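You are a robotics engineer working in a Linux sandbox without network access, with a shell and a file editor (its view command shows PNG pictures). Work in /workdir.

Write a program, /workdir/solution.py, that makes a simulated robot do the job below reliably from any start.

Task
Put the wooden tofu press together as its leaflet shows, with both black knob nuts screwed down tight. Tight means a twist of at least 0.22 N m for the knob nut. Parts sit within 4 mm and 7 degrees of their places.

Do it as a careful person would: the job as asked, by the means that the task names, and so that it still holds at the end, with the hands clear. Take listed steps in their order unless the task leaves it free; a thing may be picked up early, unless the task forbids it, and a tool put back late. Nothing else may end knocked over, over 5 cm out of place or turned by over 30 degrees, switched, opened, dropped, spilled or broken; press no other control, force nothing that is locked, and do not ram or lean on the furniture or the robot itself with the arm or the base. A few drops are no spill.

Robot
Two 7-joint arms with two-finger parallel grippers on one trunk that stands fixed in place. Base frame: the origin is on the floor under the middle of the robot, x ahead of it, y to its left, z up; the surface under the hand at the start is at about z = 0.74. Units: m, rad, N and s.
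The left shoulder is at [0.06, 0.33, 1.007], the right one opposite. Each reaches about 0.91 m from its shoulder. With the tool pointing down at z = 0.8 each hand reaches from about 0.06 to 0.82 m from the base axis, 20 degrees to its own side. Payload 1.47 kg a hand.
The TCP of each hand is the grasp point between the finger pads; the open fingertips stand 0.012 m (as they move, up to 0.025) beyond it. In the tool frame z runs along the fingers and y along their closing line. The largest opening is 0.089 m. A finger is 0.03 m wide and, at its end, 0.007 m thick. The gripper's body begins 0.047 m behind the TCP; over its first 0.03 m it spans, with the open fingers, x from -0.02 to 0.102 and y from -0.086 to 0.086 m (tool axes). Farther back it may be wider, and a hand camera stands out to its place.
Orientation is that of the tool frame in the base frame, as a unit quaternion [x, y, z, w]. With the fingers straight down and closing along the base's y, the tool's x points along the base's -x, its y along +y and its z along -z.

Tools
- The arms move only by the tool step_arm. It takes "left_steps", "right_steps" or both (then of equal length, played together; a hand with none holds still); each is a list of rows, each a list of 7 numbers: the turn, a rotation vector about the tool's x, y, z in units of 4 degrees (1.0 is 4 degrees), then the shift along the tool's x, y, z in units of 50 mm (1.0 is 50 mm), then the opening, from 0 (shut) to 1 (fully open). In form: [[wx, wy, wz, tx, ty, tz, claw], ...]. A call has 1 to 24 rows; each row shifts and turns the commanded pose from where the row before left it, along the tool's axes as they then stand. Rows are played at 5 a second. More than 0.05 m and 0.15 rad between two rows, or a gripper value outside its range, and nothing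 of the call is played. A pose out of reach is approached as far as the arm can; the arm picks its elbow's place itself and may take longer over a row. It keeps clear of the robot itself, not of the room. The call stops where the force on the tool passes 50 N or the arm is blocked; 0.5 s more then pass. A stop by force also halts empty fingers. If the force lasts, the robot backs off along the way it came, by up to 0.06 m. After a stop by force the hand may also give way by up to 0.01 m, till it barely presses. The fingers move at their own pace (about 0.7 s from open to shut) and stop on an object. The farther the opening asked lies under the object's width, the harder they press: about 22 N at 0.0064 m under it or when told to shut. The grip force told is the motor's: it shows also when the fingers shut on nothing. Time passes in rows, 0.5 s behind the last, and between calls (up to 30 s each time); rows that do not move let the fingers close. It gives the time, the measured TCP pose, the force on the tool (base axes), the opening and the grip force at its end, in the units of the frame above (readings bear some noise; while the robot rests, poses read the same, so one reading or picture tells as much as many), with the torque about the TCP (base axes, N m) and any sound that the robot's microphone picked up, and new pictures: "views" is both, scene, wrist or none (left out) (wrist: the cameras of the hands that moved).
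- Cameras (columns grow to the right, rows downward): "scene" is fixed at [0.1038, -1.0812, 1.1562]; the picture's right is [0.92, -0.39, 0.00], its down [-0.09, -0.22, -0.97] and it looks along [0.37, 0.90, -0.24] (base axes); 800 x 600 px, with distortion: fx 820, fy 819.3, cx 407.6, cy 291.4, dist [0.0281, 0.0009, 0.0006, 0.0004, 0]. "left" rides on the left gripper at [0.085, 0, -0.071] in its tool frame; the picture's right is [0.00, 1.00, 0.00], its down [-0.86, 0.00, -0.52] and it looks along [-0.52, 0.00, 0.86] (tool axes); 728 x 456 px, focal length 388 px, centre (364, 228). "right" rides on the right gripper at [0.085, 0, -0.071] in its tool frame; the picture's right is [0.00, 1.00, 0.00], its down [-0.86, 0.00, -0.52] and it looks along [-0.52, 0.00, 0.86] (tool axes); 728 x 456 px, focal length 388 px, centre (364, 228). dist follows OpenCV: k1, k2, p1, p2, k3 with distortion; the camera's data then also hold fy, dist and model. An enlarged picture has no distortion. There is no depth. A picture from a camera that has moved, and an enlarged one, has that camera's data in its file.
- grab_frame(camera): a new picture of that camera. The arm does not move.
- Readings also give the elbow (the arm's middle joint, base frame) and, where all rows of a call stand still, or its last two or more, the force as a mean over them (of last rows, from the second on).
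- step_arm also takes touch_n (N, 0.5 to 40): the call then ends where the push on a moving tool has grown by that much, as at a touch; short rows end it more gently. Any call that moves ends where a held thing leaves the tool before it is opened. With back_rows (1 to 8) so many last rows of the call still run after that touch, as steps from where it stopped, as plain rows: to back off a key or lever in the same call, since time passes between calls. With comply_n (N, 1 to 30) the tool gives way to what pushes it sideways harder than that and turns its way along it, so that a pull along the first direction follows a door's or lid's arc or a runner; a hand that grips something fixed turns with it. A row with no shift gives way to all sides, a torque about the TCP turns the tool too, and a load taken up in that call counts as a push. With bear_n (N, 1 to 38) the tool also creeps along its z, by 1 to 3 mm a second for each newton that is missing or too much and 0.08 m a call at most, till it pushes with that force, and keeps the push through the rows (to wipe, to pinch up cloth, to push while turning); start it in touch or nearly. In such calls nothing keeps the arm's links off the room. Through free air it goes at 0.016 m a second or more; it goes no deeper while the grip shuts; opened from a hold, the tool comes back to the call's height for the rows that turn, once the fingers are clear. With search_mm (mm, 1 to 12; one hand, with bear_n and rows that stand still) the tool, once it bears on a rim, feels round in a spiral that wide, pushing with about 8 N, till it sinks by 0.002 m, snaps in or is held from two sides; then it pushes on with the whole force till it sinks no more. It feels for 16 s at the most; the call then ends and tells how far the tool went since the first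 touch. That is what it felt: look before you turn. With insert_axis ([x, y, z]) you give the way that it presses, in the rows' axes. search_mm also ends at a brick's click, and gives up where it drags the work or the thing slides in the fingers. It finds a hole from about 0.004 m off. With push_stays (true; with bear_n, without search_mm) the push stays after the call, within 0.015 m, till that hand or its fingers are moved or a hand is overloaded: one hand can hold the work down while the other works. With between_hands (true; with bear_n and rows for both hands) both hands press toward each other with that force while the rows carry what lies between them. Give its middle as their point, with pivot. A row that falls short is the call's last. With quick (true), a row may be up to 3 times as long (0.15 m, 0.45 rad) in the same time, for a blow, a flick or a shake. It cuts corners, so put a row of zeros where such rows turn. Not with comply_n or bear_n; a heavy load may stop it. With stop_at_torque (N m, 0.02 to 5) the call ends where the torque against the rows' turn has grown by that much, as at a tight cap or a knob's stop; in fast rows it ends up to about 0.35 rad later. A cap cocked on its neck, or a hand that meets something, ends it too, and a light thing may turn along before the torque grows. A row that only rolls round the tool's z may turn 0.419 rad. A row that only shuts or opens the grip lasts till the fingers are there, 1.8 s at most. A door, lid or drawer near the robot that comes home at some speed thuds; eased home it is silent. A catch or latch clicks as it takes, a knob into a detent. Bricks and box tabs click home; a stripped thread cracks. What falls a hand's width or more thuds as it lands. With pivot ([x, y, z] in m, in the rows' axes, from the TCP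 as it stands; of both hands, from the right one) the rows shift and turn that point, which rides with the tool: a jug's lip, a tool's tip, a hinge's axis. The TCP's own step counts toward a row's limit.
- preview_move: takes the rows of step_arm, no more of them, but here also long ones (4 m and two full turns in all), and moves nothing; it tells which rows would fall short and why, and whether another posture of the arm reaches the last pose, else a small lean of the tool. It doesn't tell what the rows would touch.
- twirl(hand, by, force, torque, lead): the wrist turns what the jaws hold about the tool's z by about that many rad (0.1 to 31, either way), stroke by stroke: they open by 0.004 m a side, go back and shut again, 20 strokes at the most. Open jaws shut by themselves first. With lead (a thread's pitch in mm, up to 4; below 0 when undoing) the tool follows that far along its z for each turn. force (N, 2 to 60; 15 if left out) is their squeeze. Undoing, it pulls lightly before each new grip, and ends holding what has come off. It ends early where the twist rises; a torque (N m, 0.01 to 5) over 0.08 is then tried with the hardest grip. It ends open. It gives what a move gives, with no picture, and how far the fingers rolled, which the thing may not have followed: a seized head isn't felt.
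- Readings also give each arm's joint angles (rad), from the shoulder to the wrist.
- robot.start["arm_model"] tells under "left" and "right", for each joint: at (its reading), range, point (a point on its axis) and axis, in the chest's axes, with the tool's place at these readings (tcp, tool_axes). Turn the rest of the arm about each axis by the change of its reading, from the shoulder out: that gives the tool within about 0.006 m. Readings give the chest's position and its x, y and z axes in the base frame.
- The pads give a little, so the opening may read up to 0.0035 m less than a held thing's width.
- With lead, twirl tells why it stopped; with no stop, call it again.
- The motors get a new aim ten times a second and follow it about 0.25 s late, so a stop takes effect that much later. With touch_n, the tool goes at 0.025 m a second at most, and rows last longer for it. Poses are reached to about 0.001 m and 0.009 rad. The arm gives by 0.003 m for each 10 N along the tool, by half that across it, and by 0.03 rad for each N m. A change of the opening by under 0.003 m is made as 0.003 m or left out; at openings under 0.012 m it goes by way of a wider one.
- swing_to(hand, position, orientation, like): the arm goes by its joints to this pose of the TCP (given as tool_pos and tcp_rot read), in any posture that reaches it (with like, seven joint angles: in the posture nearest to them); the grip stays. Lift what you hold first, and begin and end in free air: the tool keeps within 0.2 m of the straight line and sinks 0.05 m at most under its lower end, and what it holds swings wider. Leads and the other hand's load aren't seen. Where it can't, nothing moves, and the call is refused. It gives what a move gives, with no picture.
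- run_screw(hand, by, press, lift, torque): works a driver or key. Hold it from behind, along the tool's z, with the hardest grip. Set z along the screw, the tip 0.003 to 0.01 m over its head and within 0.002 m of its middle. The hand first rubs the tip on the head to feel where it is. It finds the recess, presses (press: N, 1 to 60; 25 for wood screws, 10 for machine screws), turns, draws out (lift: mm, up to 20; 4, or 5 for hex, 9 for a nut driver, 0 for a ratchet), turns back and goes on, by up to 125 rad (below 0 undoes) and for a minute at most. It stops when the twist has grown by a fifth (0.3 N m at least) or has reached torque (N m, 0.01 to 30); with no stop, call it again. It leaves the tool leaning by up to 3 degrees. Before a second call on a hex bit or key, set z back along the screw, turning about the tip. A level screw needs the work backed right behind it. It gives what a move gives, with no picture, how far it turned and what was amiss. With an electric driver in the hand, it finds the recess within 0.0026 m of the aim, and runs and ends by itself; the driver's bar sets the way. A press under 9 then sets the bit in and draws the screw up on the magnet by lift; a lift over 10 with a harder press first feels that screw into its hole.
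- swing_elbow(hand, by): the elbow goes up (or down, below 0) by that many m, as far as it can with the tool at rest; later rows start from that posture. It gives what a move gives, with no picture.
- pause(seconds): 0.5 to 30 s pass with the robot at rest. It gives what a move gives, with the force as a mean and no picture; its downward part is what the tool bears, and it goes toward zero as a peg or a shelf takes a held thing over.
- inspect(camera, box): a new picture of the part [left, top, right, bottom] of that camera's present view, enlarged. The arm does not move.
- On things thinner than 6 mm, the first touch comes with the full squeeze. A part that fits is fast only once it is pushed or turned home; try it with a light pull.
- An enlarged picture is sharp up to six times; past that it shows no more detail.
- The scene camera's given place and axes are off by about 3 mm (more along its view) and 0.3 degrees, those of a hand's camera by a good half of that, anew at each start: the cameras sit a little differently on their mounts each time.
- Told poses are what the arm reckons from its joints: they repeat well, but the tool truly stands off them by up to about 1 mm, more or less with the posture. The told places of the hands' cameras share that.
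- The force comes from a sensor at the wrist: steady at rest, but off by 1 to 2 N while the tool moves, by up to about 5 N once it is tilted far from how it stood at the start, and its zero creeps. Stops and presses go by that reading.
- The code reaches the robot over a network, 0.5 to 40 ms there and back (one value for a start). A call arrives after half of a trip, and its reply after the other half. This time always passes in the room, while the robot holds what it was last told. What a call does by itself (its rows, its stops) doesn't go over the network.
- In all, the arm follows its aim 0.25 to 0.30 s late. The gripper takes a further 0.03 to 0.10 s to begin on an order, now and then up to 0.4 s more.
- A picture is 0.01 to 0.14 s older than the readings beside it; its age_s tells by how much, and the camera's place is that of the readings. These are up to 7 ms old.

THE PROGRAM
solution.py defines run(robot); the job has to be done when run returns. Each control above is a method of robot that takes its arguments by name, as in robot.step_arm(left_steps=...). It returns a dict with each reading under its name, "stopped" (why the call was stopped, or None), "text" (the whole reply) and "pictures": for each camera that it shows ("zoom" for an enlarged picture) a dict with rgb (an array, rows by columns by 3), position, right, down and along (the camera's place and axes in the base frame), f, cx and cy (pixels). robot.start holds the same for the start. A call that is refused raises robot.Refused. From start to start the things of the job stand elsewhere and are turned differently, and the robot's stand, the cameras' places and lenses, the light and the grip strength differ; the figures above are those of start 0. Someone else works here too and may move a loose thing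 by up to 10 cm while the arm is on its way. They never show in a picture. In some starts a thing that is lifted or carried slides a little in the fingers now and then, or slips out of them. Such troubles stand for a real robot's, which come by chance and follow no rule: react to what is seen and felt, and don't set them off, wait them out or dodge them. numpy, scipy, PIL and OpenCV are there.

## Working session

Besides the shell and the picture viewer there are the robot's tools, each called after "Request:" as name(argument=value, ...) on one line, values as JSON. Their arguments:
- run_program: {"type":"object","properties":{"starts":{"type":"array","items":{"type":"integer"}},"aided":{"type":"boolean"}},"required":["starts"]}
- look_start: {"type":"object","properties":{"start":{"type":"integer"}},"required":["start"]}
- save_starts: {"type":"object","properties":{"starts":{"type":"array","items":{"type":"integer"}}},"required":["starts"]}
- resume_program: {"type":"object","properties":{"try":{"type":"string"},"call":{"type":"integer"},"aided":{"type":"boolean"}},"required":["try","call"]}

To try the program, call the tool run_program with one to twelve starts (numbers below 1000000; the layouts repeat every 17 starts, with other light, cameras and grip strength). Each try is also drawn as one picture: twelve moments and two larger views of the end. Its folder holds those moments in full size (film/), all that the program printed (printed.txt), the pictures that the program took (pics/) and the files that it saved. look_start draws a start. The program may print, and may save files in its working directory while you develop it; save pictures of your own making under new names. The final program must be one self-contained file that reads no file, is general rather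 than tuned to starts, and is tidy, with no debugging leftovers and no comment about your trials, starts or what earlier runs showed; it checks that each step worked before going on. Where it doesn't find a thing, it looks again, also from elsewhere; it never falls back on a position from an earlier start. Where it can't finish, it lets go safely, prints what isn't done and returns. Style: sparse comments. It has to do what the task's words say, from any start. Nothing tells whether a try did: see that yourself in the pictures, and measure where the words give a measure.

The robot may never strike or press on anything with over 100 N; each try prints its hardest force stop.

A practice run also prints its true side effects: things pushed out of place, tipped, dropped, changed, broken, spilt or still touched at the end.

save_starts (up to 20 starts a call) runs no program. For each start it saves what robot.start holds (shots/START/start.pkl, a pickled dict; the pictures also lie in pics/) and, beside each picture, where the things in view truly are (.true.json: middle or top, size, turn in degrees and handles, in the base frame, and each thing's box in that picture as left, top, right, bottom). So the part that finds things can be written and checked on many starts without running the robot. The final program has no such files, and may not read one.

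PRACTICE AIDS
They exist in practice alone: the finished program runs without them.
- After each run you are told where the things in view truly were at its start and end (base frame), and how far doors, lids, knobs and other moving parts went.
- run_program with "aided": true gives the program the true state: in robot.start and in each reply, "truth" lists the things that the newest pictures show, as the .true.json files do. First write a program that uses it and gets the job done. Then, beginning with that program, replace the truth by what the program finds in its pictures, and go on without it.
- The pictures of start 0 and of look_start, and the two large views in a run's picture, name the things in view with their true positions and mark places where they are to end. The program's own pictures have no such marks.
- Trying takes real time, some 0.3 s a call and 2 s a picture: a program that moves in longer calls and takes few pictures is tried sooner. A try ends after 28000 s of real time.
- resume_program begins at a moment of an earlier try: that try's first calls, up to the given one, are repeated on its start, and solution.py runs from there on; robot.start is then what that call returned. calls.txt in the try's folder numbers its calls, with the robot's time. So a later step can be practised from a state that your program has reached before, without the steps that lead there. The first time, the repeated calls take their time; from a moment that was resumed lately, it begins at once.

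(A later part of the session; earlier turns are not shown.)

```bash
cd /workdir && cat src/h_job.py
```

```text
# ---------------------------------------------------------------- the job

FINDING_ORDER = (BAR, DRAIN, SIDE, END, LID, SLEEVE, BLOCK, NUT)
OUTLOOKS = (((0.52, 0.24), (0.78, 0.24)), ((0.46, 0.13), (0.72, 0.33)), ((0.48, 0.35), (0.74, 0.13)))
WATCHED = np.array([0.68, 0.06, TABLE + 0.1])
ATTEMPTS, FAIR_COST = 30, 30


class Job:
    def __init__(self, robot):
        self.robot, self.hands = robot, [Hand(robot, side) for side in ('left', 'right')]
        self.scene, self.avoided, self.outlooks = Scene(), [], itertools.cycle(OUTLOOKS)
        self.surveyed, self.lost, self.drags = False, [], []

    # moving about and looking

    def travel(self, hand, goal, opening=None):
        for other in self.hands:
            if other is not hand and not other.parked:
                self.park(other)
        hand.parked = False
        up, across, down = best_way(hand, goal, opening, self.scene.heights(hand.load))
        hand.follow(up, 3)
        hand.straighten()
        hand.opening = opening or hand.opening
        hand.follow(across, 3)
        hand.straighten()
        hand.follow(down, 2, **({'touch_n': GUARD} if goal[2, 3] < TABLE + 0.25 else {}))

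    def park(self, hand):
        hand.parked = True
        self.travel(hand, hand.watching(WATCHED), WIDEST)
        hand.parked = True

    def look_at(self, point, earlier=()):
        """A close picture of the point, from another side than the earlier pictures."""
        heights, options = self.scene.heights(), []
        ways = itertools.product(self.hands, (0.24, 0.3), (0, 15, 30, 45), (0, -1, 1, -2, 2))
        for hand, distance, tilt, roll in ways:
            T = hand.facing(point, distance, tilt * DEG, roll)
            eye = apply(T, MOUNT[:3, 3])
            hidden = any(shape.hides(apply(inv(S), eye), apply(inv(S), [point + 0.03 * unit(eye - point)]), 0)[0]
                         for shape, S in self.scene.shapes())
            cost = (0.3 * hand.strain(T) + 3 * heights.cost(apply(T, hand_shape(WIDEST, WIDEST).skin)) + 10 * distance
                    + 8 * (1 - unit(eye - point)[2]) + 0.5 * hand.parked + 3 * hidden
                    + sum(3 * np.exp(-np.square(norm(eye - view.camera[:3, 3]) / 0.08)) for view in earlier))
            options.append((cost, hand, T))
        cost, hand, T = min(options, key=lambda option: option[0])
        if cost == np.inf:
            raise Trouble('no place to look from')
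        self.travel(hand, T, WIDEST)
        return hand.look()

    def look_round(self, point, count, earlier=()):
        views = list(earlier)
        for _ in range(count):
            views.append(self.look_at(point, views))
        return views

    def overview(self):
        views, places = [], next(self.outlooks)
        for hand in self.hands:
            for x, y in places:
                self.travel(hand, hand.facing(np.array([x, 0.03 + y * hand.outward, TABLE]), 0.42, 31 * DEG), WIDEST)
                views.append(hand.look())
        return views

    def survey(self):
        for hand in self.hands:
            hand.go(hand.within_reach(shifted(hand.T, max(1.06 - hand.T[2, 3], 0) * Z)))
        views = self.overview()
        for hand in self.hands:
            hand.table_tint = table_tint([view for view in views if view.hand is hand])
        scene = self.scene = Scene()
        scene.base = Thing(BASE, scene.candidates(BASE, views)[0][1])
        scene.things.append(scene.base)
        for hand in self.hands[::-1]:
            for roll in (-135, -45, 45, 135):
                poses = [hand.facing(apply(scene.base.T, 0.02 * Z), 0.31, tilt * DEG, roll * DEG)
                         for tilt in range(0, 45, 5)]
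                self.travel(hand, min(poses, key=hand.strain))
                views.append(hand.look())
            scene.base.T = calibrate(hand, views[-4:], scene.base.T)
        scene.find_leaflet(views)
        for _ in range(2):
            for kind in FINDING_ORDER:
                self.find_laid_out(kind, views)
            if all(len(scene.of(kind)) == kind.count for kind in STEPS):
                break
            views += self.overview()
        scene.find_holders(views)
        scene.map_table(views)
        self.surveyed = True

    def find_laid_out(self, kind, views):
        scene = self.scene
        for merit, T in scene.candidates(kind, views) if len(scene.of(kind)) < kind.count else ():
            thing = Thing(kind, T)
            if len(scene.of(kind)) == kind.count or scene.collides(thing, T):
                continue
            if FAINT < merit < SURE:
                views.append(self.look_at(thing.middle))
                merit, thing.T = scene.refined(thing, views[-1:], T)
            if merit > LIKELY:
                scene.things.append(thing)

    def find_again(self, kind, views, last):
        """Looks for a part that may lie anyhow, where the pictures suggest it and where it was last."""
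        scene, visited, best = self.scene, [], (0.0, None)
        spots = scene.spots(kind, views) + [(0.4, np.r_[point[:2], TABLE + 0.02]) for point in last]
        self.note('spots', kind.name, *[(round(float(s), 2), *(p * 1e3).round().tolist()) for s, p in spots])
        for _, spot in sorted(spots, key=first, reverse=True):
            if best[0] > CERTAIN or len(visited) > 3 or any(norm((spot - other)[:2]) < 0.06 for other in visited):
                continue
            visited.append(spot)
            close = self.look_round(spot, 3)
            merit, T = scene.locate(kind, close, spot)
            self.note('located', kind, merit, T)
            if merit > FAINT and (merit < CERTAIN or norm(apply(T, kind.middle) - spot) > 0.06):
                spot = apply(T, kind.middle)
                merit, T = scene.locate(kind, self.look_round(spot, 2, close), spot)
                self.note('located', kind, merit, T)
            best = max(best, (merit, T), key=first)
        if best[0] < LIKELY or best[0] < SURE - 0.05 and not scene.on_base(apply(best[1], kind.middle)):
            return False
        scene.things.append(Thing(kind, best[1], found=True))
        scene.things[-1].seat = scene.seat_of(kind, best[1])
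        return True

    def refresh(self):
        """Looks over the whole table again."""
        scene = self.scene
        self.lost += [thing for thing in scene.things if thing.lost]
        scene.things = [thing for thing in scene.things if not thing.lost]
        views = self.overview()
        try:
            scene.follow_press(views)
        except Trouble:
            self.find_press(views)
        for thing in [t for t in scene.parts() if t.seat is None and not (t.found and scene.on_base(t.middle))]:
            merit, _ = scene.refined(thing, views, thing.T)
            if merit < SURE:
                merit, _ = scene.refined(thing, [self.look_at(thing.middle)], thing.T)
                self.note('doubt', thing.kind.name, merit)
            if merit < (FAINT if thing.found else LIKELY):
                scene.things.remove(thing)
                self.lost.append(thing)
        scene.find_holders(views)
        self.check(self.look_round(apply(scene.base.T, 0.04 * Z), 1))
        for kind in STEPS:
            last = [thing.middle for thing in self.lost if thing.kind is kind][-kind.count:]
            while len(scene.of(kind)) < kind.count and self.find_again(kind, views, last):
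                pass

    def find_press(self, views):
        scene = self.scene
        T = Scene().candidates(BASE, views)[0][1]
        scene.move_base(min((T @ twin for twin in BASE.twins), key=lambda T: apart(T, scene.base.T)[1]))
        scene.follow_press(self.look_round(scene.base.middle, 2))

    # taking and placing

    def take(self, thing, plan):
        scene, hand, grip, name = self.scene, plan.hand, plan.grip, thing.kind.name
        grasp = leaned(plan.start @ grip.T, plan.lean)
        self.travel(hand, hand.within_reach(shifted(grasp, 2 * LIFT * plan.way)), grip.gap)
        merit, T = scene.refined(thing, [hand.look()], plan.start)
        there = merit > LIKELY and np.less(apart(T, plan.start), (8 * MM, 8 * DEG)).all()
        if not there and not thing.found:
            thing.lost = True
            raise Lost(f'the {name} is not where it was seen')
        thing.T, thing.found = T if there else plan.start, False
        grasp = leaned(thing.T @ grip.T, plan.lean)
        hand.go(shifted(grasp, LIFT * plan.way))
        if hand.feel(grasp[:3, 3] - hand.T[:3, 3], step=3 * MM) and apart(hand.T, grasp)[0] > 3 * MM:
            thing.lost = True
            raise Trouble(f'the fingers met something above the {name}')
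        if not hand.close_on(grip.width):
            thing.lost = True
            hand.open(grip.gap)
            raise Trouble(f'the fingers did not close on the {name}')
        held = inv(hand.T) @ thing.T
        slid = (apply(held, thing.kind.middle) - apply(inv(grip.T), thing.kind.middle)) * (1, 0, 1)
        hand.load, hand.grip, thing.seat = thing, grip._replace(T=inv(shifted(inv(grip.T), slid))), None
        self.note('gripped', hand, slid)
        hand.play(between(hand.T, shifted(hand.T, LIFT * way_up(grasp)), 8 * MM))

    def side_views(self, hand, base):
        """The load as the parked hand sees it, in the tool's frame. The base, which stands at base, lines both up."""
        scene, other = self.scene, next(other for other in self.hands if other is not hand)
        body = (hand_shape(hand.grip.width, hand.grip.width), hand.T)
        press, members = scene.press()
        view = other.zoom_on(apply(base, BASE.shape.skin))
        found = fit(press, base, [view], scene.shapes(*members) + [body], [3 * MM] * 3 + [0.002] * 3, scan=2)
        self.note('side', found, base)
        if found.score < LIKELY:
            return []
        view = other.zoom_on(apply(hand.load.T, hand.load.kind.shape.skin)).moved(base @ inv(found.T))
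        view.fingers = Group([(shape, inv(view.tool) @ T) for shape, T in scene.shapes(hand.load) + [body]])
        return [view.moved(inv(hand.T))]

    def held_pose(self, hand, views):
        """Where the load sits in the hand, by views in the tool's frame. It can slide and turn between the pads."""
        shape, taken = hand.load.kind.shape, inv(hand.grip.T)
        across = np.abs(taken[1, :3]) > 0.7
        loose = np.r_[np.where(across, MM, 6 * MM), np.where(across, 0.1, 0.008)]
        fits = [fit(shape, taken, views, (), loose, reaches, 3) for reaches in ((), (4, 2))]
        fits.append(fit(shape, taken, views, (), loose, (), 3, shifted(taken, -4 * MM * hand.T[2, :3])))
        best = best_of(fits)
        if best.score < 0.8:
            slips = [(8 * MM * x, 0, 8 * MM * z, 0, 0.15 * k, 0)
                     for x in range(-2, 3) for z in range(4) for k in range(-11, 12)]
            whole = views[:1] + [view for view in views if view.hand is not hand]
            rough = sorted((fit(shape, nudge(slip) @ taken, whole, (), loose) for slip in slips), key=weight)
            slipped = [fit(shape, found.T, views, (), loose, (2,), 3) for found in rough[-6:]]
            best = max([best] + [found for found in slipped if found.score > best.score + 0.06], key=weight)
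        self.note('held', hand, fits, best, taken)
        if best.score > LIKELY and np.less(apart(best.T, taken), (0.015, 0.2)).all():
            return best.T
        hand.grip = hand.grip._replace(T=inv(best.T if best.score > LIKELY else taken))
        raise Trouble(f'the {hand.load.kind.name} sits askew in the fingers')

    def seat_seen(self, view, kind, place):
        """The place on the base as this picture shows it."""
        scene = self.scene
        base = scene.follow_press([view])
        if kind is not BLOCK:
            return base @ place
        lid = scene.of(LID)[0]
        T = base @ inv(scene.base.T) @ lid.T
        peg = scene.fit(lid, [view], T, (2 * MM, 2 * MM, MM, 0.005, 0.005, 0.02), scan=2)
        return shifted(base @ place, apply(peg.T, 0.05 * Z) - apply(T, 0.05 * Z))

    def aim(self, hand, place, offset, attempt):
        """Brings the load just over its place. Gives how it sits in the hand, and that place."""
        scene, thing, kind = self.scene, hand.load, hand.load.kind
        over = shifted(scene.base.T @ place @ hand.grip.T, (kind.mouth + HOVER) * Z)
        heights, skin = scene.heights(thing), hand.skin()
        asides = [hand.within_reach(shifted(over, 9 * MM * (x * over[:3, 0] + y * over[:3, 1]) * (1, 1, 0) + z * Z))
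                  for z in (8 * MM, 20 * MM) for x in (-1, 1) for y in (-1, 1)]
        self.travel(hand, sorted(asides, key=lambda T: heights.cost(apply(T, skin)))[attempt % 2])
        view = hand.look()
        thing.T = hand.T @ inv(hand.grip.T)
        earlier = [v.moved(inv(hand.T)) for v in (view, *hand.close_ups(view))]
        if kind not in (SLEEVE, NUT):  # from the side, these don't stand out
            earlier += self.side_views(hand, scene.follow_press([view]))
        for look in range(4):
            view = hand.look() if look else view
            held = self.held_pose(hand, earlier + [view.moved(inv(hand.T))] * look) if look < 2 else held
            thing.T = hand.T @ held
            seat = self.seat_seen(view, kind, place)
            if kind.folds > 2:
                seat = swung(seat, seat[:3, 3], Z * spin_of(thing.T[:3, :3] @ seat[:3, :3].T))
            goal = shifted(seat, (kind.mouth + HOVER) * seat[:3, 2] * np.sign(seat[2, 2]) + offset)
            miss = norm((apply(goal, kind.shape.skin) - apply(thing.T, kind.shape.skin))[:, :2], axis=1).max()
            self.note('miss', miss * 1e3)
            if miss > 0.6 * MM:
                hand.go(goal @ inv(held))
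            if look and miss < 1.5 * MM:
                break
        return held, seat

    def lower(self, hand, held, seat):
        """Lowers the load, gently where it meets the press. Gives None once it is in, else where it landed."""
        kind, free = hand.load.kind, (hand.force, hand.torque)

        def left():
            return apply(hand.T @ held, kind.middle)[2] - apply(seat, kind.middle)[2]

        def sink(to, force, step):
            return left() > to and hand.feel((to - left()) * Z, force, step)

        stopped = sink(kind.mouth + 3 * MM, 4, 2.5 * MM) or sink(kind.mouth - 3.5 * MM, 2.5, 0.6 * MM)
        self.note('mouth', left() * 1e3, stopped)
        if stopped and left() > kind.mouth + 4 * MM:
            return np.zeros(3)
        if stopped and left() > kind.home:
            hand.play([shifted(hand.T, -2 * MM * Z)] * 4)
            force, torque = hand.force - free[0], hand.torque - free[1]
            below = (apply(hand.T @ held, kind.shape.skin)[:, 2].min() - hand.T[2, 3]) * Z
            lever = np.cross(Z, torque - np.cross(below, force)) / max(force[2], 1)
            landed = apply(inv(hand.T @ held), hand.T[:3, 3] + lever + below)
            allowed = min(0.25 / (norm(lever) + 1e-6), 7) - force[2]
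            self.note('landed', left() * 1e3, force, landed * 1e3, allowed)
            shaky = kind is END or force[2] > 1.5 and allowed < 1
            if shaky or sink(kind.mouth - 3.5 * MM, max(allowed, 2.5), 0.5 * MM):
                return None if left() < kind.home else landed
        if kind in (END, BAR):  # these slide the last bit by themselves
            sink(kind.home - 7 * MM, 6, 3 * MM)
        elif not sink(3 * MM, 6, 3 * MM) or not sink(3 * MM, 10, MM):
            sink(-3.5 * MM, 4, MM)
        self.note('down', left() * 1e3)
        return None if left() < kind.home else np.zeros(3)

    def insert(self, hand, place):
        """Lowers the load into its place on the base and lets go."""
        thing, kind, offset = hand.load, hand.load.kind, np.zeros(3)
        for attempt in range(7):
            held, seat = self.aim(hand, place, offset, attempt)
            hover = hand.T
            landed = self.lower(hand, held, seat)
            if landed is None:
                hand.release()
                thing.T = self.scene.base.T @ place
                return
            missed = (apply(hand.T @ held, kind.middle) - apply(seat, kind.middle)) * (1, 1, 0)
            rim = np.sign(landed) * (np.abs(landed) > kind.rim) * (1, 1, 0)
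            if rim.any():
                offset = (offset + missed) / 2 - seat[:3, :3] @ rim * 1.1 * MM
            else:
                offset = seat[:3, :3] @ turn(Z * (attempt * 2.4)) @ Y * 1.2 * MM * (attempt > 0)
            self.note('retry', offset * 1e3)
            hand.go(shifted(hand.T, (hover[2, 3] - hand.T[2, 3]) * Z))
        raise Trouble(f'the {kind.name} does not go in')

    def check(self, views, new=None):
        """Makes sure that the new part sits in its place, and the boards too as long as they stand open."""
        scene = self.scene
        boards = [] if scene.seated(BAR) else scene.seated(SIDE) + scene.seated(END)
        things = dict.fromkeys([new] * bool(new) + boards)
        for thing in [thing for thing, found in scene.misplaced(things, views) if thing is new or found.seen > 30]:
            for _, found in scene.misplaced([thing], self.look_round(thing.middle, 2)):
                stuck = found.score > 0.65
                thing.seat, thing.T, thing.found, thing.lost = None, found.T, stuck, not stuck
                raise Lost(f'the {thing.kind.name} does not sit in its place')

    def put_down(self, hand, goal):
        """Stands the load on the table."""
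        thing = hand.load
        self.travel(hand, hand.within_reach(shifted(goal @ hand.grip.T, LIFT * Z)))
        view = hand.look()
        with suppress(Trouble):
            views = [v.moved(inv(hand.T)) for v in (view, *hand.close_ups(view))]
            hand.grip = hand.grip._replace(T=inv(self.held_pose(hand, views)))
        hand.go(shifted(goal @ hand.grip.T, HOVER * Z))
        hand.feel(-2 * HOVER * Z, 2.5, MM)
        self.note('stood', lowest(thing.kind, hand.T @ inv(hand.grip.T)) * 1e3 - 740)
        hand.release()
        thing.T = fallen(thing.kind, goal)

    def put_away(self, hand):
        """Frees the hand by standing its load on a free place."""
        thing, grip, kind = hand.load, hand.grip, hand.load.kind
        heights, skin = self.scene.heights(thing), hand_shape(grip.width, grip.gap).skin
        for rests in ([np.eye(4)], kind.tipped, [squared(kind, hand.T @ inv(grip.T), np.pi)]):
            goals = self.scene.stop_overs(thing, [rest @ twin for rest in rests for twin in kind.twins[:4]])
            costs = [hand.strain(T @ grip.T) + heights.cost(apply(T @ grip.T, skin)) for T in goals]
            if min(costs, default=np.inf) < np.inf:
                return self.put_down(hand, goals[np.argmin(costs)])
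        raise Trouble(f'no free place for the {kind.name}')

    def plan(self, thing, T, stages, bound):
        """The first move of a chain that takes the thing from T through one pose of each stage."""
        kind, goals, heights = thing.kind, stages[0], self.scene.heights(thing)
        rise = LIFT if stages[1:] else kind.mouth + HOVER
        for _ in range(3):
            plan = best_plan(kind, T, goals, rise, heights, self.hands, self.avoided, bound)
            if plan is None or not stages[1:] or self.plan(thing, fallen(kind, plan.goal), stages[1:], bound):
                return plan
            goals = [G for G in goals if np.greater(apart(G, plan.goal), (0.1, 40 * DEG)).any()]
        return None

    def detour(self, thing):
        """The first move of a part that goes to its seat by way of the table."""
        scene, kind = self.scene, thing.kind
        free = scene.free_seats(kind) if thing.seat is None else [thing.seat]
        seats = [T for k in free for T in scene.seat_poses(kind, k)]
        upright, tipped, as_is = (scene.stop_overs(thing, rests) for rests in
                                  ([np.eye(4)], kind.tipped, [squared(kind, thing.T, np.pi)]))
        chains = [[upright], [tipped], [tipped, upright], [as_is], [as_is, upright], [as_is, tipped],
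                  [as_is, tipped, upright]]
        tries = itertools.product((FAIR_COST, np.inf), chains)
        return next(filter(None, (self.plan(thing, thing.T, chain + [seats], bound) for bound, chain in tries)), None)

    def set_aside(self, thing):
        """Stands a part on the table. One that can't be gripped is drawn clear, or what boxes it in is taken out."""
        scene, plan, drag = self.scene, self.detour(thing), None
        if not plan and thing.seat is None:
            useless = [by if (thing.middle - start) @ by < by @ by / 2 else -by  # it didn't follow, or it came that way
                       for kind, start, by in self.drags if kind is thing.kind]
            drag = best_drag(thing, scene.heights(thing), scene.bare, self.hands, useless)
        built = [other for other in scene.parts() if other is not thing and scene.on_base(other.middle)]
        seen_before = sum(other.kind is thing.kind and norm(other.middle - thing.middle) < 0.02 for other in self.lost)
        if not plan and built and thing in scene.strays() and seen_before > 2 * bool(drag):
            thing, plan, drag = built[-1], self.detour(built[-1]), None
        self.note('plan', thing, 'aside', plan)
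        if plan:
            return self.move(thing, plan, lambda: self.put_down(plan.hand, plan.goal))
        thing.lost = True
        if drag:
            self.drag(thing, *drag)
        raise Trouble(f'the {thing.kind.name} lay where neither hand could take it')

    def drag(self, thing, hand, T, by):
        self.note('drag', hand.side, T[:3, 3] * 1e3, np.arccos(-T[2, 2]) / DEG, by * 1e3)
        self.drags.append((thing.kind, thing.middle, by))
        self.travel(hand, hand.within_reach(shifted(T, LIFT * Z)), MM)
        hand.go(shifted(T, HOVER * Z))
        if hand.feel(-2 * HOVER * Z, 2.5, MM):
            hand.play(between(hand.T, shifted(hand.T, by), 4 * MM), bear_n=5)
            thing.T = shifted(thing.T, by)
        hand.rise(LIFT)

    def move(self, thing, plan, leave):
        """Takes the part and leaves it in the given way. A grip that fails is avoided from then on."""
        try:
            self.take(thing, plan)
            leave()
        except Trouble as trouble:
            if not isinstance(trouble, Lost):
                self.avoided.append((plan.hand, (plan.goal if plan.hand.load else plan.start) @ plan.grip.T))
            raise

    def install(self, kind):
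        """Puts one part of that kind in, or makes a move that has to come before that."""
        scene, strays = self.scene, self.scene.strays()
        in_the_way = [thing for thing in strays if thing.kind is not kind] + scene.seated(END) * (kind is SIDE)
        if in_the_way:
            return self.set_aside(max(in_the_way, key=lambda thing: thing.middle[2]))
        plans = {(thing, k): self.plan(thing, thing.T, [scene.seat_poses(kind, k)], FAIR_COST)
                 for thing in scene.of(kind) if thing.seat is None for k in scene.free_seats(kind)}
        if not plans:
            raise Trouble(f'one {kind.name} is missing')
        costs = {pair: plan.cost if plan else FAIR_COST for pair, plan in plans.items()}
        totals = {(thing, k): sum(costs[other, j] for other, j in costs if (other is thing) == (j == k))
                  for thing, k in costs}
        thing, k = min(costs, key=lambda pair: (pair[0] not in strays, not pair[0].found, totals[pair], costs[pair]))
        plan = plans[thing, k]
        if not plan:
            return self.set_aside(thing)
        self.note('plan', thing, k, plan)
        place = inv(scene.base.T) @ plan.goal
        self.move(thing, plan, lambda: self.insert(plan.hand, place))
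        thing.seat = k
        self.check([plan.hand.look()], thing)

    # screwing down

    def tighten(self, nut):
        scene = self.scene
        scene.follow_press([self.look_at(apply(scene.base.T, 0.04 * Z))])
        wrench = Wrench(nut.T, scene.base.T[2, 3] + BAR_TOP * MM, scene.heights(nut), self.hands)
        hand, turned, hardest = wrench.hand, 0, []
        self.note('strokes', hand.side, np.arccos(-wrench.grip.T[2, 2]) / DEG, wrench.low / DEG, wrench.high / DEG)
        self.travel(hand, shifted(wrench.at(wrench.high), LIFT * Z), wrench.grip.gap)
        for stroke in range(70):
            seen = scene.follow_nut(nut, hand.look(), wrench.T)
            self.note('nut', seen, wrench.T, turned)
            if seen.score < LIKELY or turned > 10 * 2 * np.pi:
                break
            scene.move_base(shifted(scene.base.T, seen.T[:3, 3] - nut.T[:3, 3]))
            wrench.T = nut.T = flat_pose(*seen.T[:2, 3], yaw_of(seen.T), seen.T[2, 3])
            start = wrench.high + 0.1 - (wrench.high + 0.1 - yaw_of(wrench.T)) % (SIXTH / 2)
            if not stroke:
                hand.go(shifted(wrench.at(start), LIFT * Z))
                if hand.feel(-LIFT * Z) and apart(hand.T, wrench.at(start))[0] > 3 * MM:
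                    break
            wrench.swing(start)
            twist, slipped = wrench.stroke()
            self.note('stroke', twist, slipped, wrench)
            turned += start - wrench.angle
            if twist > (TIGHT / 2 if slipped else UTMOST):
                hardest.append(twist)
            if sum(twist > TIGHT for twist in hardest) > 1 or len(hardest) > 4:
                nut.tight = max(hardest) > TIGHT and wrench.T[2, 3] < wrench.bottom + 3 * MM
                break
            wrench.swing(wrench.high)
        hand.rise(LIFT)
        if not nut.tight:
            self.check([hand.look()], nut)
            raise Trouble('the knob nut did not get tight')

    # the whole job

    def assemble(self):
        scene = self.scene
        for _ in range(40):
            if scene.wanting():
                self.install(scene.wanting()[0])
        if scene.wanting():
            raise Trouble(f'the {scene.wanting()[0].name} is not in yet')
        for nut in scene.of(NUT):
            if not nut.tight:
                self.tighten(nut)

    def free_hands(self):
        for hand in self.hands:
            if hand.load:
                try:
                    hand.rise(LIFT)
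                    self.put_away(hand)
                except Trouble:
                    if hand.load:
                        hand.load.lost = True
                        hand.feel(-0.3 * Z, 3)
                        hand.release()
            if hand.T[2, 3] < TABLE + 0.2:
                hand.open(max(hand.opening, hand.gap + 2 * PLAY))
                hand.rise(TABLE + 0.2 - hand.T[2, 3])
            if abs(hand.joints[2]) > 1.2 and hand.T[2, 3] > TABLE + 0.17:
                hand.swing_to(hand.watching(WATCHED))

    def work(self):
        faults = (Trouble, self.robot.Refused)
        for _ in range(ATTEMPTS):
            try:
                if self.surveyed:
                    self.refresh()
                else:
                    self.survey()
                self.assemble()
                break
            except faults as trouble:
                print(f'Trouble: {trouble}')
                with suppress(*faults):
                    self.free_hands()
        for hand in self.hands:
            with suppress(*faults):
                self.park(hand)
        self.report()

    def report(self):
        scene = self.scene
        left = [f'{kind.count - len(scene.seated(kind))} {kind.name} to put in' for kind in scene.wanting()]
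        loose = NUT.count - sum(nut.tight for nut in scene.of(NUT))
        if loose:
            left.append(f'{loose} knob nut to tighten')
        print('Not done: ' + ', '.join(left) if left else 'The press is together and both knob nuts are tight.')

    def note(self, *args):
        pass


def run(robot):
    Job(robot).work()
```

```bash
cd /workdir && cat src/g_scene.py; cat runs/070_start100/printed.txt | head -20; ls runs/070_start100; cat dev/build.sh dev/res.sh
```

```text
# ---------------------------------------------------------------- what stands where

FREE = (0.02, 0.02, 0.01, 0.03, 0.03, 0.3)
SLIDING = (0.01, 0.01, 0.003, 0.004, 0.004, 0.1)
SEATED = (2 * MM, 2 * MM, 3 * MM, 0.03, 0.03, 0.03)
TURNING = (3 * MM, 3 * MM, MM, 0.005, 0.005, 0.1)
RESTING = (0.02, 0.02, 1.5 * MM, 0.002, 0.002, 0.5)
CERTAIN, SURE, LIKELY, FAINT = 0.82, 0.74, 0.58, 0.42


class Thing:
    """seat: its place on the base, once it is in; lost: it has to be looked for; found: it has been, from close by."""

    def __init__(self, kind, T, found=False):
        self.kind, self.T, self.found = kind, T, found
        self.seat, self.tight, self.lost = None, False, False

    @property
    def middle(self):
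        return apply(self.T, self.kind.middle)


def calibrate(hand, views, base):
    """Finds how the camera sits on the hand from pictures of the base taken all round."""
    for _ in range(2):
        guesses = [base @ pose((x * MM, y * MM, 0)) for x in (0, -4, 4) for y in (0, -3, 3, -6, 6)]
        fits = [(view, best_of(fit(BASE.shape, T, [view], (), FREE, (5, 2.5, 1.2, 0.7)) for T in guesses))
                for view in views]
        seen = [(view.tool, inv(view.tool @ hand.camera_fix) @ f.T) for view, f in fits if f.score > 0.65]
        if len(seen) < 3:
            raise Trouble('the base is not clear in the pictures')

        def misfit(x):
            errors = [inv(base @ flat_pose(*x[6:], 0)) @ tool @ nudge(x[:6]) @ T for tool, T in seen]
            errors = [np.r_[E[:3, 3] / (0.35 * MM), turn_vector(E[:3, :3]) / (0.08 * DEG)] for E in errors]
            return np.concatenate([*errors, x[:3] / (2 * MM), x[3:6] / 0.003])

        x = least_squares(misfit, np.zeros(9), x_scale=MM).x
        hand.camera_fix, base = nudge(x[:6]), base @ flat_pose(*x[6:], 0)
    return base


def settled(kind, T, rest):
    """The pose rest, slid and turned along the table to where T is."""
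    spin = 0 if kind.round and abs(rest[2, 2]) > 0.9 else spin_of(T[:3, :3] @ rest[:3, :3].T)
    middle = apply(rest, kind.middle)
    return shifted(swung(rest, middle, Z * spin), (apply(T, kind.middle) - middle) * (1, 1, 0))


def squared(kind, T, within):
    """T with one of its axes set plumb, if that takes less than the angle given."""
    if kind.round:
        T = T @ about(Z, np.arctan2(T[2, 1], T[2, 0]) / DEG)
    up = max((*T[:3, :3].T, *-T[:3, :3].T), key=lambda axis: axis[2])
    angle = np.arccos(min(up[2], 1))
    return swung(T, apply(T, kind.middle), unit(np.cross(up, Z)) * angle) if angle < within else T


def lowest(kind, T):
    return apply(T, kind.shape.skin)[:, 2].min()


def fallen(kind, T):
    """Where a part that is let go at T comes to rest: one that leans falls upright over its lowest edge."""
    if not 0.4 < T[2, 2] < 0.99:
        return T
    skin = apply(T, kind.shape.skin)
    return swung(T, skin[skin[:, 2].argmin()], unit(np.cross(T[:3, 2], Z)) * np.arccos(T[2, 2]))


def levelled(kind, T):
    """T set right down on the table or a holder, if it nearly lies there."""
    T = squared(kind, T, 3 * DEG)
    drop = min(TABLE + np.array([0, 9, RACK_TOP]) * MM - lowest(kind, T), key=abs)
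    return shifted(T, drop * Z) if drop > -3 * MM else T


class Scene:
    def __init__(self):
        self.things, self.base, self.leaflet, self.holders = [], None, [], []
        self.clutter, self.area, self.bare = np.zeros((3, *MAP.size), np.uint8)

    def of(self, kind):
        return [thing for thing in self.things if thing.kind is kind]

    def parts(self):
        return [thing for kind in STEPS for thing in self.of(kind)]

    def seated(self, kind):
        return [thing for thing in self.of(kind) if thing.seat is not None]

    def wanting(self):
        return [kind for kind in STEPS if len(self.seated(kind)) < kind.count]

    def on_base(self, point):
        return np.less(np.abs(apply(inv(self.base.T), point)[:2]), (0.125, 0.06)).all()

    def strays(self):
        """Parts that lie on the base but not in their seats."""
        return [thing for thing in self.parts() if thing.seat is None and self.on_base(thing.middle)]

    def seat_poses(self, kind, k):
        twins = [about(Z, angle) for angle in range(0, 360, 15)] if kind is NUT else kind.twins
        return [self.base.T @ kind.seats[k] @ twin for twin in twins]

    def free_seats(self, kind):
        return {k: seat for k, seat in enumerate(kind.seats) if k not in [thing.seat for thing in self.of(kind)]}

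    def shapes(self, *without):
        return [(thing.kind.shape, thing.T) for thing in self.things if thing not in without]

    def bulk(self, *without):
        return self.shapes(*without) + self.leaflet

    def heights(self, *without):
        return Heights(self.bulk(*without) + self.holders, self.clutter)

    def occluders(self, thing, T):
        near = [(shape, S) for shape, S in self.shapes(thing) if norm(S[:2, 3] - T[:2, 3]) < 0.3]
        racked = thing.kind in (SIDE, END) and T[2, 2] > 0.99 and abs(T[2, 3] - TABLE - thing.kind.floor) < 3 * MM
        return near + [(SLOT, T)] * int(racked)

    def fit(self, thing, views, T, loose=RESTING, **options):
        """Fits the thing near T. loose holds for level axes through its middle."""
        frame = pose(apply(T, thing.kind.middle), turn(Z * spin_of(T)))
        within = inv(frame) @ T
        found = fit(Group([(thing.kind.shape, within)]), frame, views, self.occluders(thing, T), loose, **options)
        return found._replace(T=found.T @ within)

    def move_base(self, T):
        before, self.base.T = self.base.T, flat_pose(*T[:2, 3], yaw_of(T))
        for thing in self.things:
            if thing.seat is not None:
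                thing.T = self.base.T @ inv(before) @ thing.T

    def press(self):
        """The base and all that stands on it as one shape, and those things."""
        members = [t for t in self.things if t is self.base or t.seat is not None and t.kind is not NUT]
        return Group([(thing.kind.shape, inv(self.base.T) @ thing.T) for thing in members]), members

    def follow_press(self, views):
        """Finds the base again by all that stands on it. Gives its pose as these pictures show it."""
        press, members = self.press()
        known, others = self.base.T, self.shapes(*members)
        whole = Fit(known, 0, 0)
        steps = sorted(itertools.product(range(-3, 4), repeat=2), key=norm)
        across = [flat_pose(0, 4 * y * MM, 1.5 * yaw * DEG, 0) for y, yaw in steps]
        along = [pose(k * x * MM * X) for x in range(3, 25, 3) for k in (-1, 1)]
        for offsets, reaches in ((across, (5, 2.5, 1.2)), (along, (2.5, 1.2))):
            for guess in [whole.T @ offset for offset in offsets]:
                if whole.score < SURE:
                    found = fit(press, guess, views, others, SLIDING, reaches)
                    whole = max(whole, found, key=lambda f: f.score - 2 * apart(f.T, known)[0])
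        self.move_base(whole.T)
        base = self.fit(self.base, views, whole.T, (MM, MM, 1.5 * MM, 0.003, 0.003, 0.01), reaches=(2.5, 1.2), scan=2)
        self.note('base', whole.score, base.score, base.seen)
        self.move_base(base.T if base.score > LIKELY else known)
        if base.score <= LIKELY:
            raise Trouble('the base is not where it was seen')
        return base.T

    def follow_nut(self, nut, view, T):
        """Finds a nut again that has been turned on its rod, and perhaps pushed along with the press."""
        best = Fit(T, -1, 0)
        for x, y, angle in itertools.product((0, -4, 4, -8, 8), (0, -4, 4, -8, 8), (0, 20, 40)):
            if best.score < SURE + 0.04 * (x == y == 0):
                found = self.fit(nut, [view], T @ flat_pose(x * MM, y * MM, angle * DEG, 0), TURNING, scan=2)
                best = best_of([best, found])
        return best

    def seat_of(self, kind, T):
        """The seat that a part at T is in, or None."""
        leeway = {END: 7, NUT: 8}.get(kind, 4) * MM
        for k, seat in enumerate(kind.seats):
            off = inv(self.base.T @ seat) @ T
            shift = apply(off, kind.middle) - kind.middle + 4 * MM * Z * (kind is NUT)
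            tipped = min(np.arccos(np.clip(off[2, 2] * twin[2, 2], -1, 1)) for twin in kind.twins)
            turned = 0 if kind.folds > 2 else min(apart(off, twin)[1] for twin in kind.twins)
            level = abs(off[2, 0]) * kind.half[0] < 3.5 * MM
            if norm(shift[:2]) < 4 * MM and abs(shift[2]) < leeway and max(tipped, turned) < 0.1 and level:
                return k
        return None

    def fit_at_seat(self, thing, views, seat):
        """The fit of the thing in the seat at that pose, unless it fits clearly better stuck on the way in."""
        found = self.fit(thing, views, seat, SEATED, scan=3)
        if found.score > 0.9:
            return found
        stuck = [self.fit(thing, views, seat @ off, SEATED, scan=3) for off in thing.kind.stuck]
        return best_of([found] + [f for f in stuck if f.score > found.score + 0.08 and f.seen > found.seen / 2])

    def misplaced(self, things, views):
        """Those of the things that the pictures don't show in their seats, with their fits."""
        try:
            change = self.follow_press(views) @ inv(self.base.T)
        except Trouble:
            change = np.eye(4)
        for thing in things:
            found = self.fit_at_seat(thing, views, change @ self.base.T @ thing.kind.seats[thing.seat])
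            self.note('seated', thing, found, change @ self.base.T @ thing.kind.seats[thing.seat])
            if found.score < LIKELY or self.seat_of(thing.kind, inv(change) @ found.T) != thing.seat:
                yield thing, found._replace(T=inv(change) @ found.T)

    def merit(self, thing, views, T):
        """How surely the pictures show the thing at T."""
        kind, others, rated = thing.kind, self.occluders(thing, T), []
        for view in views:
            way = view.camera[:3, 3] - apply(T, kind.middle)
            seen = len(visible_edges(view, kind.shape, T, others)[0])
            rated.append((seen * (seen > 30) * unit(way)[2] ** 4 / norm(way) ** 3, view))
        rated = [pair for pair in sorted(rated, key=first, reverse=True)[:3] if pair[0] > 0]
        if not rated:
            return 0.0
        weights, views = zip(*rated)
        fits = [self.fit(thing, [view], T, [1.5 * MM] * 3 + [0.006] * 3, reaches=(3, 1.5, 0.7)) for view in views]
        merit = np.average([f.score for f in fits], weights=weights)
        merit -= 0.5 * max(0.5 - colour_match(kind, T, views, others), 0)
        return merit - 0.5 * max(0.8 - bare_round(kind.shape, T, views, self.bulk(thing)), 0)

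    def collides(self, thing, T, *without):
        skin = thing.kind.shape.skin
        return any(shape.holds(apply(inv(S) @ T, skin), -3 * MM) for shape, S in self.shapes(thing, *without))

    def refined(self, thing, views, T):
        """Merit and pose of the thing, slid and turned along the table from T."""
        kind, found = thing.kind, []
        for guess in (T, swung(T, apply(T, kind.middle), Z * np.pi))[:1 + (kind is SIDE and T[2, 2] > 0.99)]:
            fitted = self.fit(thing, views, guess, scan=3 * (len(views) == 1)).T
            found.append((self.merit(thing, views, fitted), settled(kind, fitted, guess)))
        return max(found, key=first)

    def candidates(self, kind, views):
        """Merits and poses of the places where the pictures may show such a part as it is laid out, the best first."""
        search = Search(views, WORK, self.bulk())
        guesses = search.best(kind, pose((TABLE + kind.floor) * Z), yaw_range(kind), kind.count + 3)
        return sorted((self.refined(Thing(kind, None), views, T) for _, T in guesses), key=first, reverse=True)

    def guesses(self, kind, views, grid, count):
        """Poses that the edges in the pictures suggest for a part that stands, or for a round one that lies."""
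        search, lying = Search(views, grid, self.bulk()), pose((TABLE + kind.half[0]) * Z) @ about(Y, 90)
        found = search.best(kind, pose((TABLE + kind.floor) * Z), yaw_range(kind), count)
        return [T for _, T in found + (search.best(kind, lying, yaw_range(kind, False), count) if kind.round else [])]

    def spots(self, kind, views):
        """Where a part may be, and how likely that is."""
        likely = Evidence(kind, views, Grid(0.3, 0.92, -0.5, 0.52, 5 * MM), self).likely(5, (0.06, np.pi))
        rated = [self.refined(Thing(kind, None), views, T) for T in self.guesses(kind, views, WORK, 3)]
        found = [(score, apply(T, kind.middle)) for score, T in likely + [(2 * merit - 1, T) for merit, T in rated]]
        return [(score, spot) for score, spot in found if score > 0.15 and self.bare[MAP.cells(spot)]]

    def locate(self, kind, views, spot):
        """Merit and pose of a part near the spot, however it lies."""
        bounds = np.repeat(spot[:2], 2) + (-0.15, 0.15, -0.15, 0.15)
        evidence = Evidence(kind, views, Grid(*bounds, 3 * MM), self)
        thing, loose, found = Thing(kind, None), [0.006] * 3 + [0.2] * 3, [(0.0, None)]
        heights = self.heights()

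        def afloat(T):
            return np.interp(heights.air_under(apply(T, kind.shape.skin)), (2.5 * MM, 10 * MM), (0, 0.3))

        def worth(fitted):
            return weight(fitted) - afloat(fitted.T) * fitted.seen

        def polished(T):
            turned = [T @ twin for twin in kind.lookalikes]
            return max((self.fit(thing, views, T, loose, reaches=(5, 2.5, 1.2, 0.8)) for T in turned), key=worth)

        guesses = [T for _, T in evidence.likely(10, (7 * MM, 0.2))] + self.guesses(kind, views, Grid(*bounds), 2)
        guesses = [self.fit(thing, views, T, loose, reaches=(8, 4, 2)) for T in guesses]
        fits = [polished(guess.T) for guess in sorted(guesses, key=weight)[-5:]]
        for k, jolt in enumerate(np.random.default_rng(0).normal(size=(140, 6)) * np.repeat((7 * MM, 0.3), 3)):
            if max(fits, key=worth).score > 0.88:
                break
            start = fits[k % 5]
            T = shifted(swung(start.T, apply(start.T, kind.middle), jolt[3:]), jolt[:3] - 3 * MM * Z)
            jolted = self.fit(thing, views, T, loose, reaches=(8, 4, 2, 1.2, 0.8))
            if worth(jolted) > worth(start):
                fits.append(start)
                fits[k % 5] = polished(jolted.T)
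        fits += [self.fit_at_seat(thing, views, self.base.T @ seat) for seat in self.free_seats(kind).values()
                 if norm(apply(self.base.T, seat[:3, 3])[:2] - spot[:2]) < 0.08]
        for fitted in fits:
            T = levelled(kind, fitted.T)
            doubtful = [t for t in self.parts() if t.seat is None and t.kind is not kind and fitted.score > CERTAIN]
            possible = not self.collides(thing, T, *doubtful) or self.seat_of(kind, T) in self.free_seats(kind)
            if possible and apply(T, kind.middle)[0] > 0.3:
                colour = evidence.rate(np.array([T @ pose(kind.middle)]))[0]
                merit = min(self.merit(thing, views, T), fitted.score + 0.1)
                found.append((merit + 0.2 * min(colour, 0.5) - afloat(fitted.T), T))
        return max(found, key=first)

    def find_leaflet(self, views):
        behind = apply(self.base.T, BASE.shape.skin)[:, 0].max()
        search = Search(views, Grid(behind - 0.04, behind + 0.2, -0.35, 0.45), self.shapes())
        guesses = search.best(LEAFLET, pose(TABLE * Z), np.arange(-110, -69) * DEG, 5)
        loose = (0.02, 0.02, 1.5 * MM, 0.02, 0.02, 0.5)
        T = best_of(fit(LEAFLET.shape, T, views, self.shapes(), loose, (8, 4, 2)) for _, T in guesses).T
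        self.leaflet = [(LEAFLET_BULK, flat_pose(*T[:2, 3], yaw_of(T)))]

    def find_holders(self, views):
        search = Search(views, WORK)
        for kind in HOLDERS:
            guesses = [T for _, T in search.best(kind, pose(TABLE * Z), yaw_range(kind), 4)]
            guesses += [flat_pose(*thing.T[:2, 3], yaw_of(thing.T)) for thing in self.of(SIDE) if thing.seat is None]
            merit, T = max((self.refined(Thing(kind, None), views, T) for T in guesses), key=first)
            self.note('holders', merit)
            if merit > (LIKELY if any(shape is kind.shape for shape, _ in self.holders) else FAINT):
                self.holders = [(shape, S) for shape, S in self.holders if shape is not kind.shape] + [(kind.shape, T)]

    def map_table(self, views):
        """Marks the area between the parts, the bare top round it, and the coloured things that are not parts."""
        MAP.fill(self.area, np.vstack([apply(T, shape.skin) for shape, T in self.shapes() + self.holders]), 1)
        odd, grey, seen = 0, 0, 0
        for view in views:
            image, valid = MAP.warp(view, TABLE + 0.006, self.bulk() + self.holders, 5)
            off = np.abs(tints(image) - view.hand.table_tint)
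            odd = odd + (valid & (off[..., :2] > (0.2, 0.09)).any(2))
            grey, seen = grey + (valid & (off < (0.06, 0.04, 0.5)).all(2)), seen + valid
        clutter = cv2.morphologyEx((odd > 0.6 * seen).astype(np.uint8), cv2.MORPH_OPEN, np.ones((3, 3)))
        self.clutter = cv2.dilate(cv2.morphologyEx(clutter, cv2.MORPH_CLOSE, np.ones((13, 13))), np.ones((5, 5)))
        patches = ndimage.label(ndimage.binary_opening((grey > 0.5 * seen) | (self.area > 0), iterations=6))[0]
        top = ndimage.binary_fill_holes(patches == np.bincount(patches[self.area > 0]).argmax())
        self.bare = top & (self.clutter == 0) | (self.area > 0)

    def stop_overs(self, thing, rests):
        """Poses for the thing on the freest places of the table, standing as in one of the rests."""
        if not rests:
            return []
        kind, heights, places, poses = thing.kind, self.heights(thing), MAP.points(0), []
        room = np.minimum(heights.room(), 2 * ndimage.distance_transform_edt(self.area) * MAP.step)
        room *= places[..., 0] < 0.72
        for _ in range(9):
            x, y, _ = spot = places[np.unravel_index(room.argmax(), room.shape)]
            room[norm(places - spot, axis=2) < 0.07] = 0
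            for rest, yaw in itertools.product(rests, np.arange(0, 360, 30) * DEG):
                T = flat_pose(x, y, yaw) @ pose(-rest[:3, :3] @ kind.middle, rest[:3, :3])
                poses.append(shifted(T, (TABLE - lowest(kind, T)) * Z))
        skins = spread(np.array(poses), kind.shape.skin) + 6 * MM * Z
        fitting = (heights.cost(skins) < 1) & self.area[MAP.cells(skins)].all(1)
        return list(itertools.compress(poses, fitting))

    def note(self, *args):
        pass

Trouble: the side board slipped out of the fingers
Trouble: the side board lay where neither hand could take it
Trouble: the side board lay where neither hand could take it
Trouble: the side board lay where neither hand could take it
Trouble: the side board lay where neither hand could take it
Trouble: the side board lay where neither hand could take it
Trouble: the side board lay where neither hand could take it
Trouble: the side board lay where neither hand could take it
Trouble: the side board lay where neither hand could take it
Trouble: the side board lay where neither hand could take it
Trouble: the side board lay where neither hand could take it
Trouble: the side board lay where neither hand could take it
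Trouble: the side board lay where neither hand could take it
Trouble: the side board lay where neither hand could take it
Trouble: the side board lay where neither hand could take it
Trouble: the side board lay where neither hand could take it
Trouble: the side board lay where neither hand could take it
Trouble: the side board lay where neither hand could take it
Trouble: the side board lay where neither hand could take it
Trouble: the side board lay where neither hand could take it
calls.txt
film
film.png
pics
printed.txt
solution.py
#!/bin/bash
cd /workdir; if [ "$1" = final ]; then python3 dev/final.py; else cat src/*.py dev/hooks.py "$@" > solution.py; fi; python3 -m py_compile solution.py && wc -l solution.py
#!/bin/bash
cd /workdir; r=$1; n=$2; shift 2; echo "RESUME=('$r',$n)" > /tmp/res.py; dev/build.sh /tmp/res.py "$@"
```

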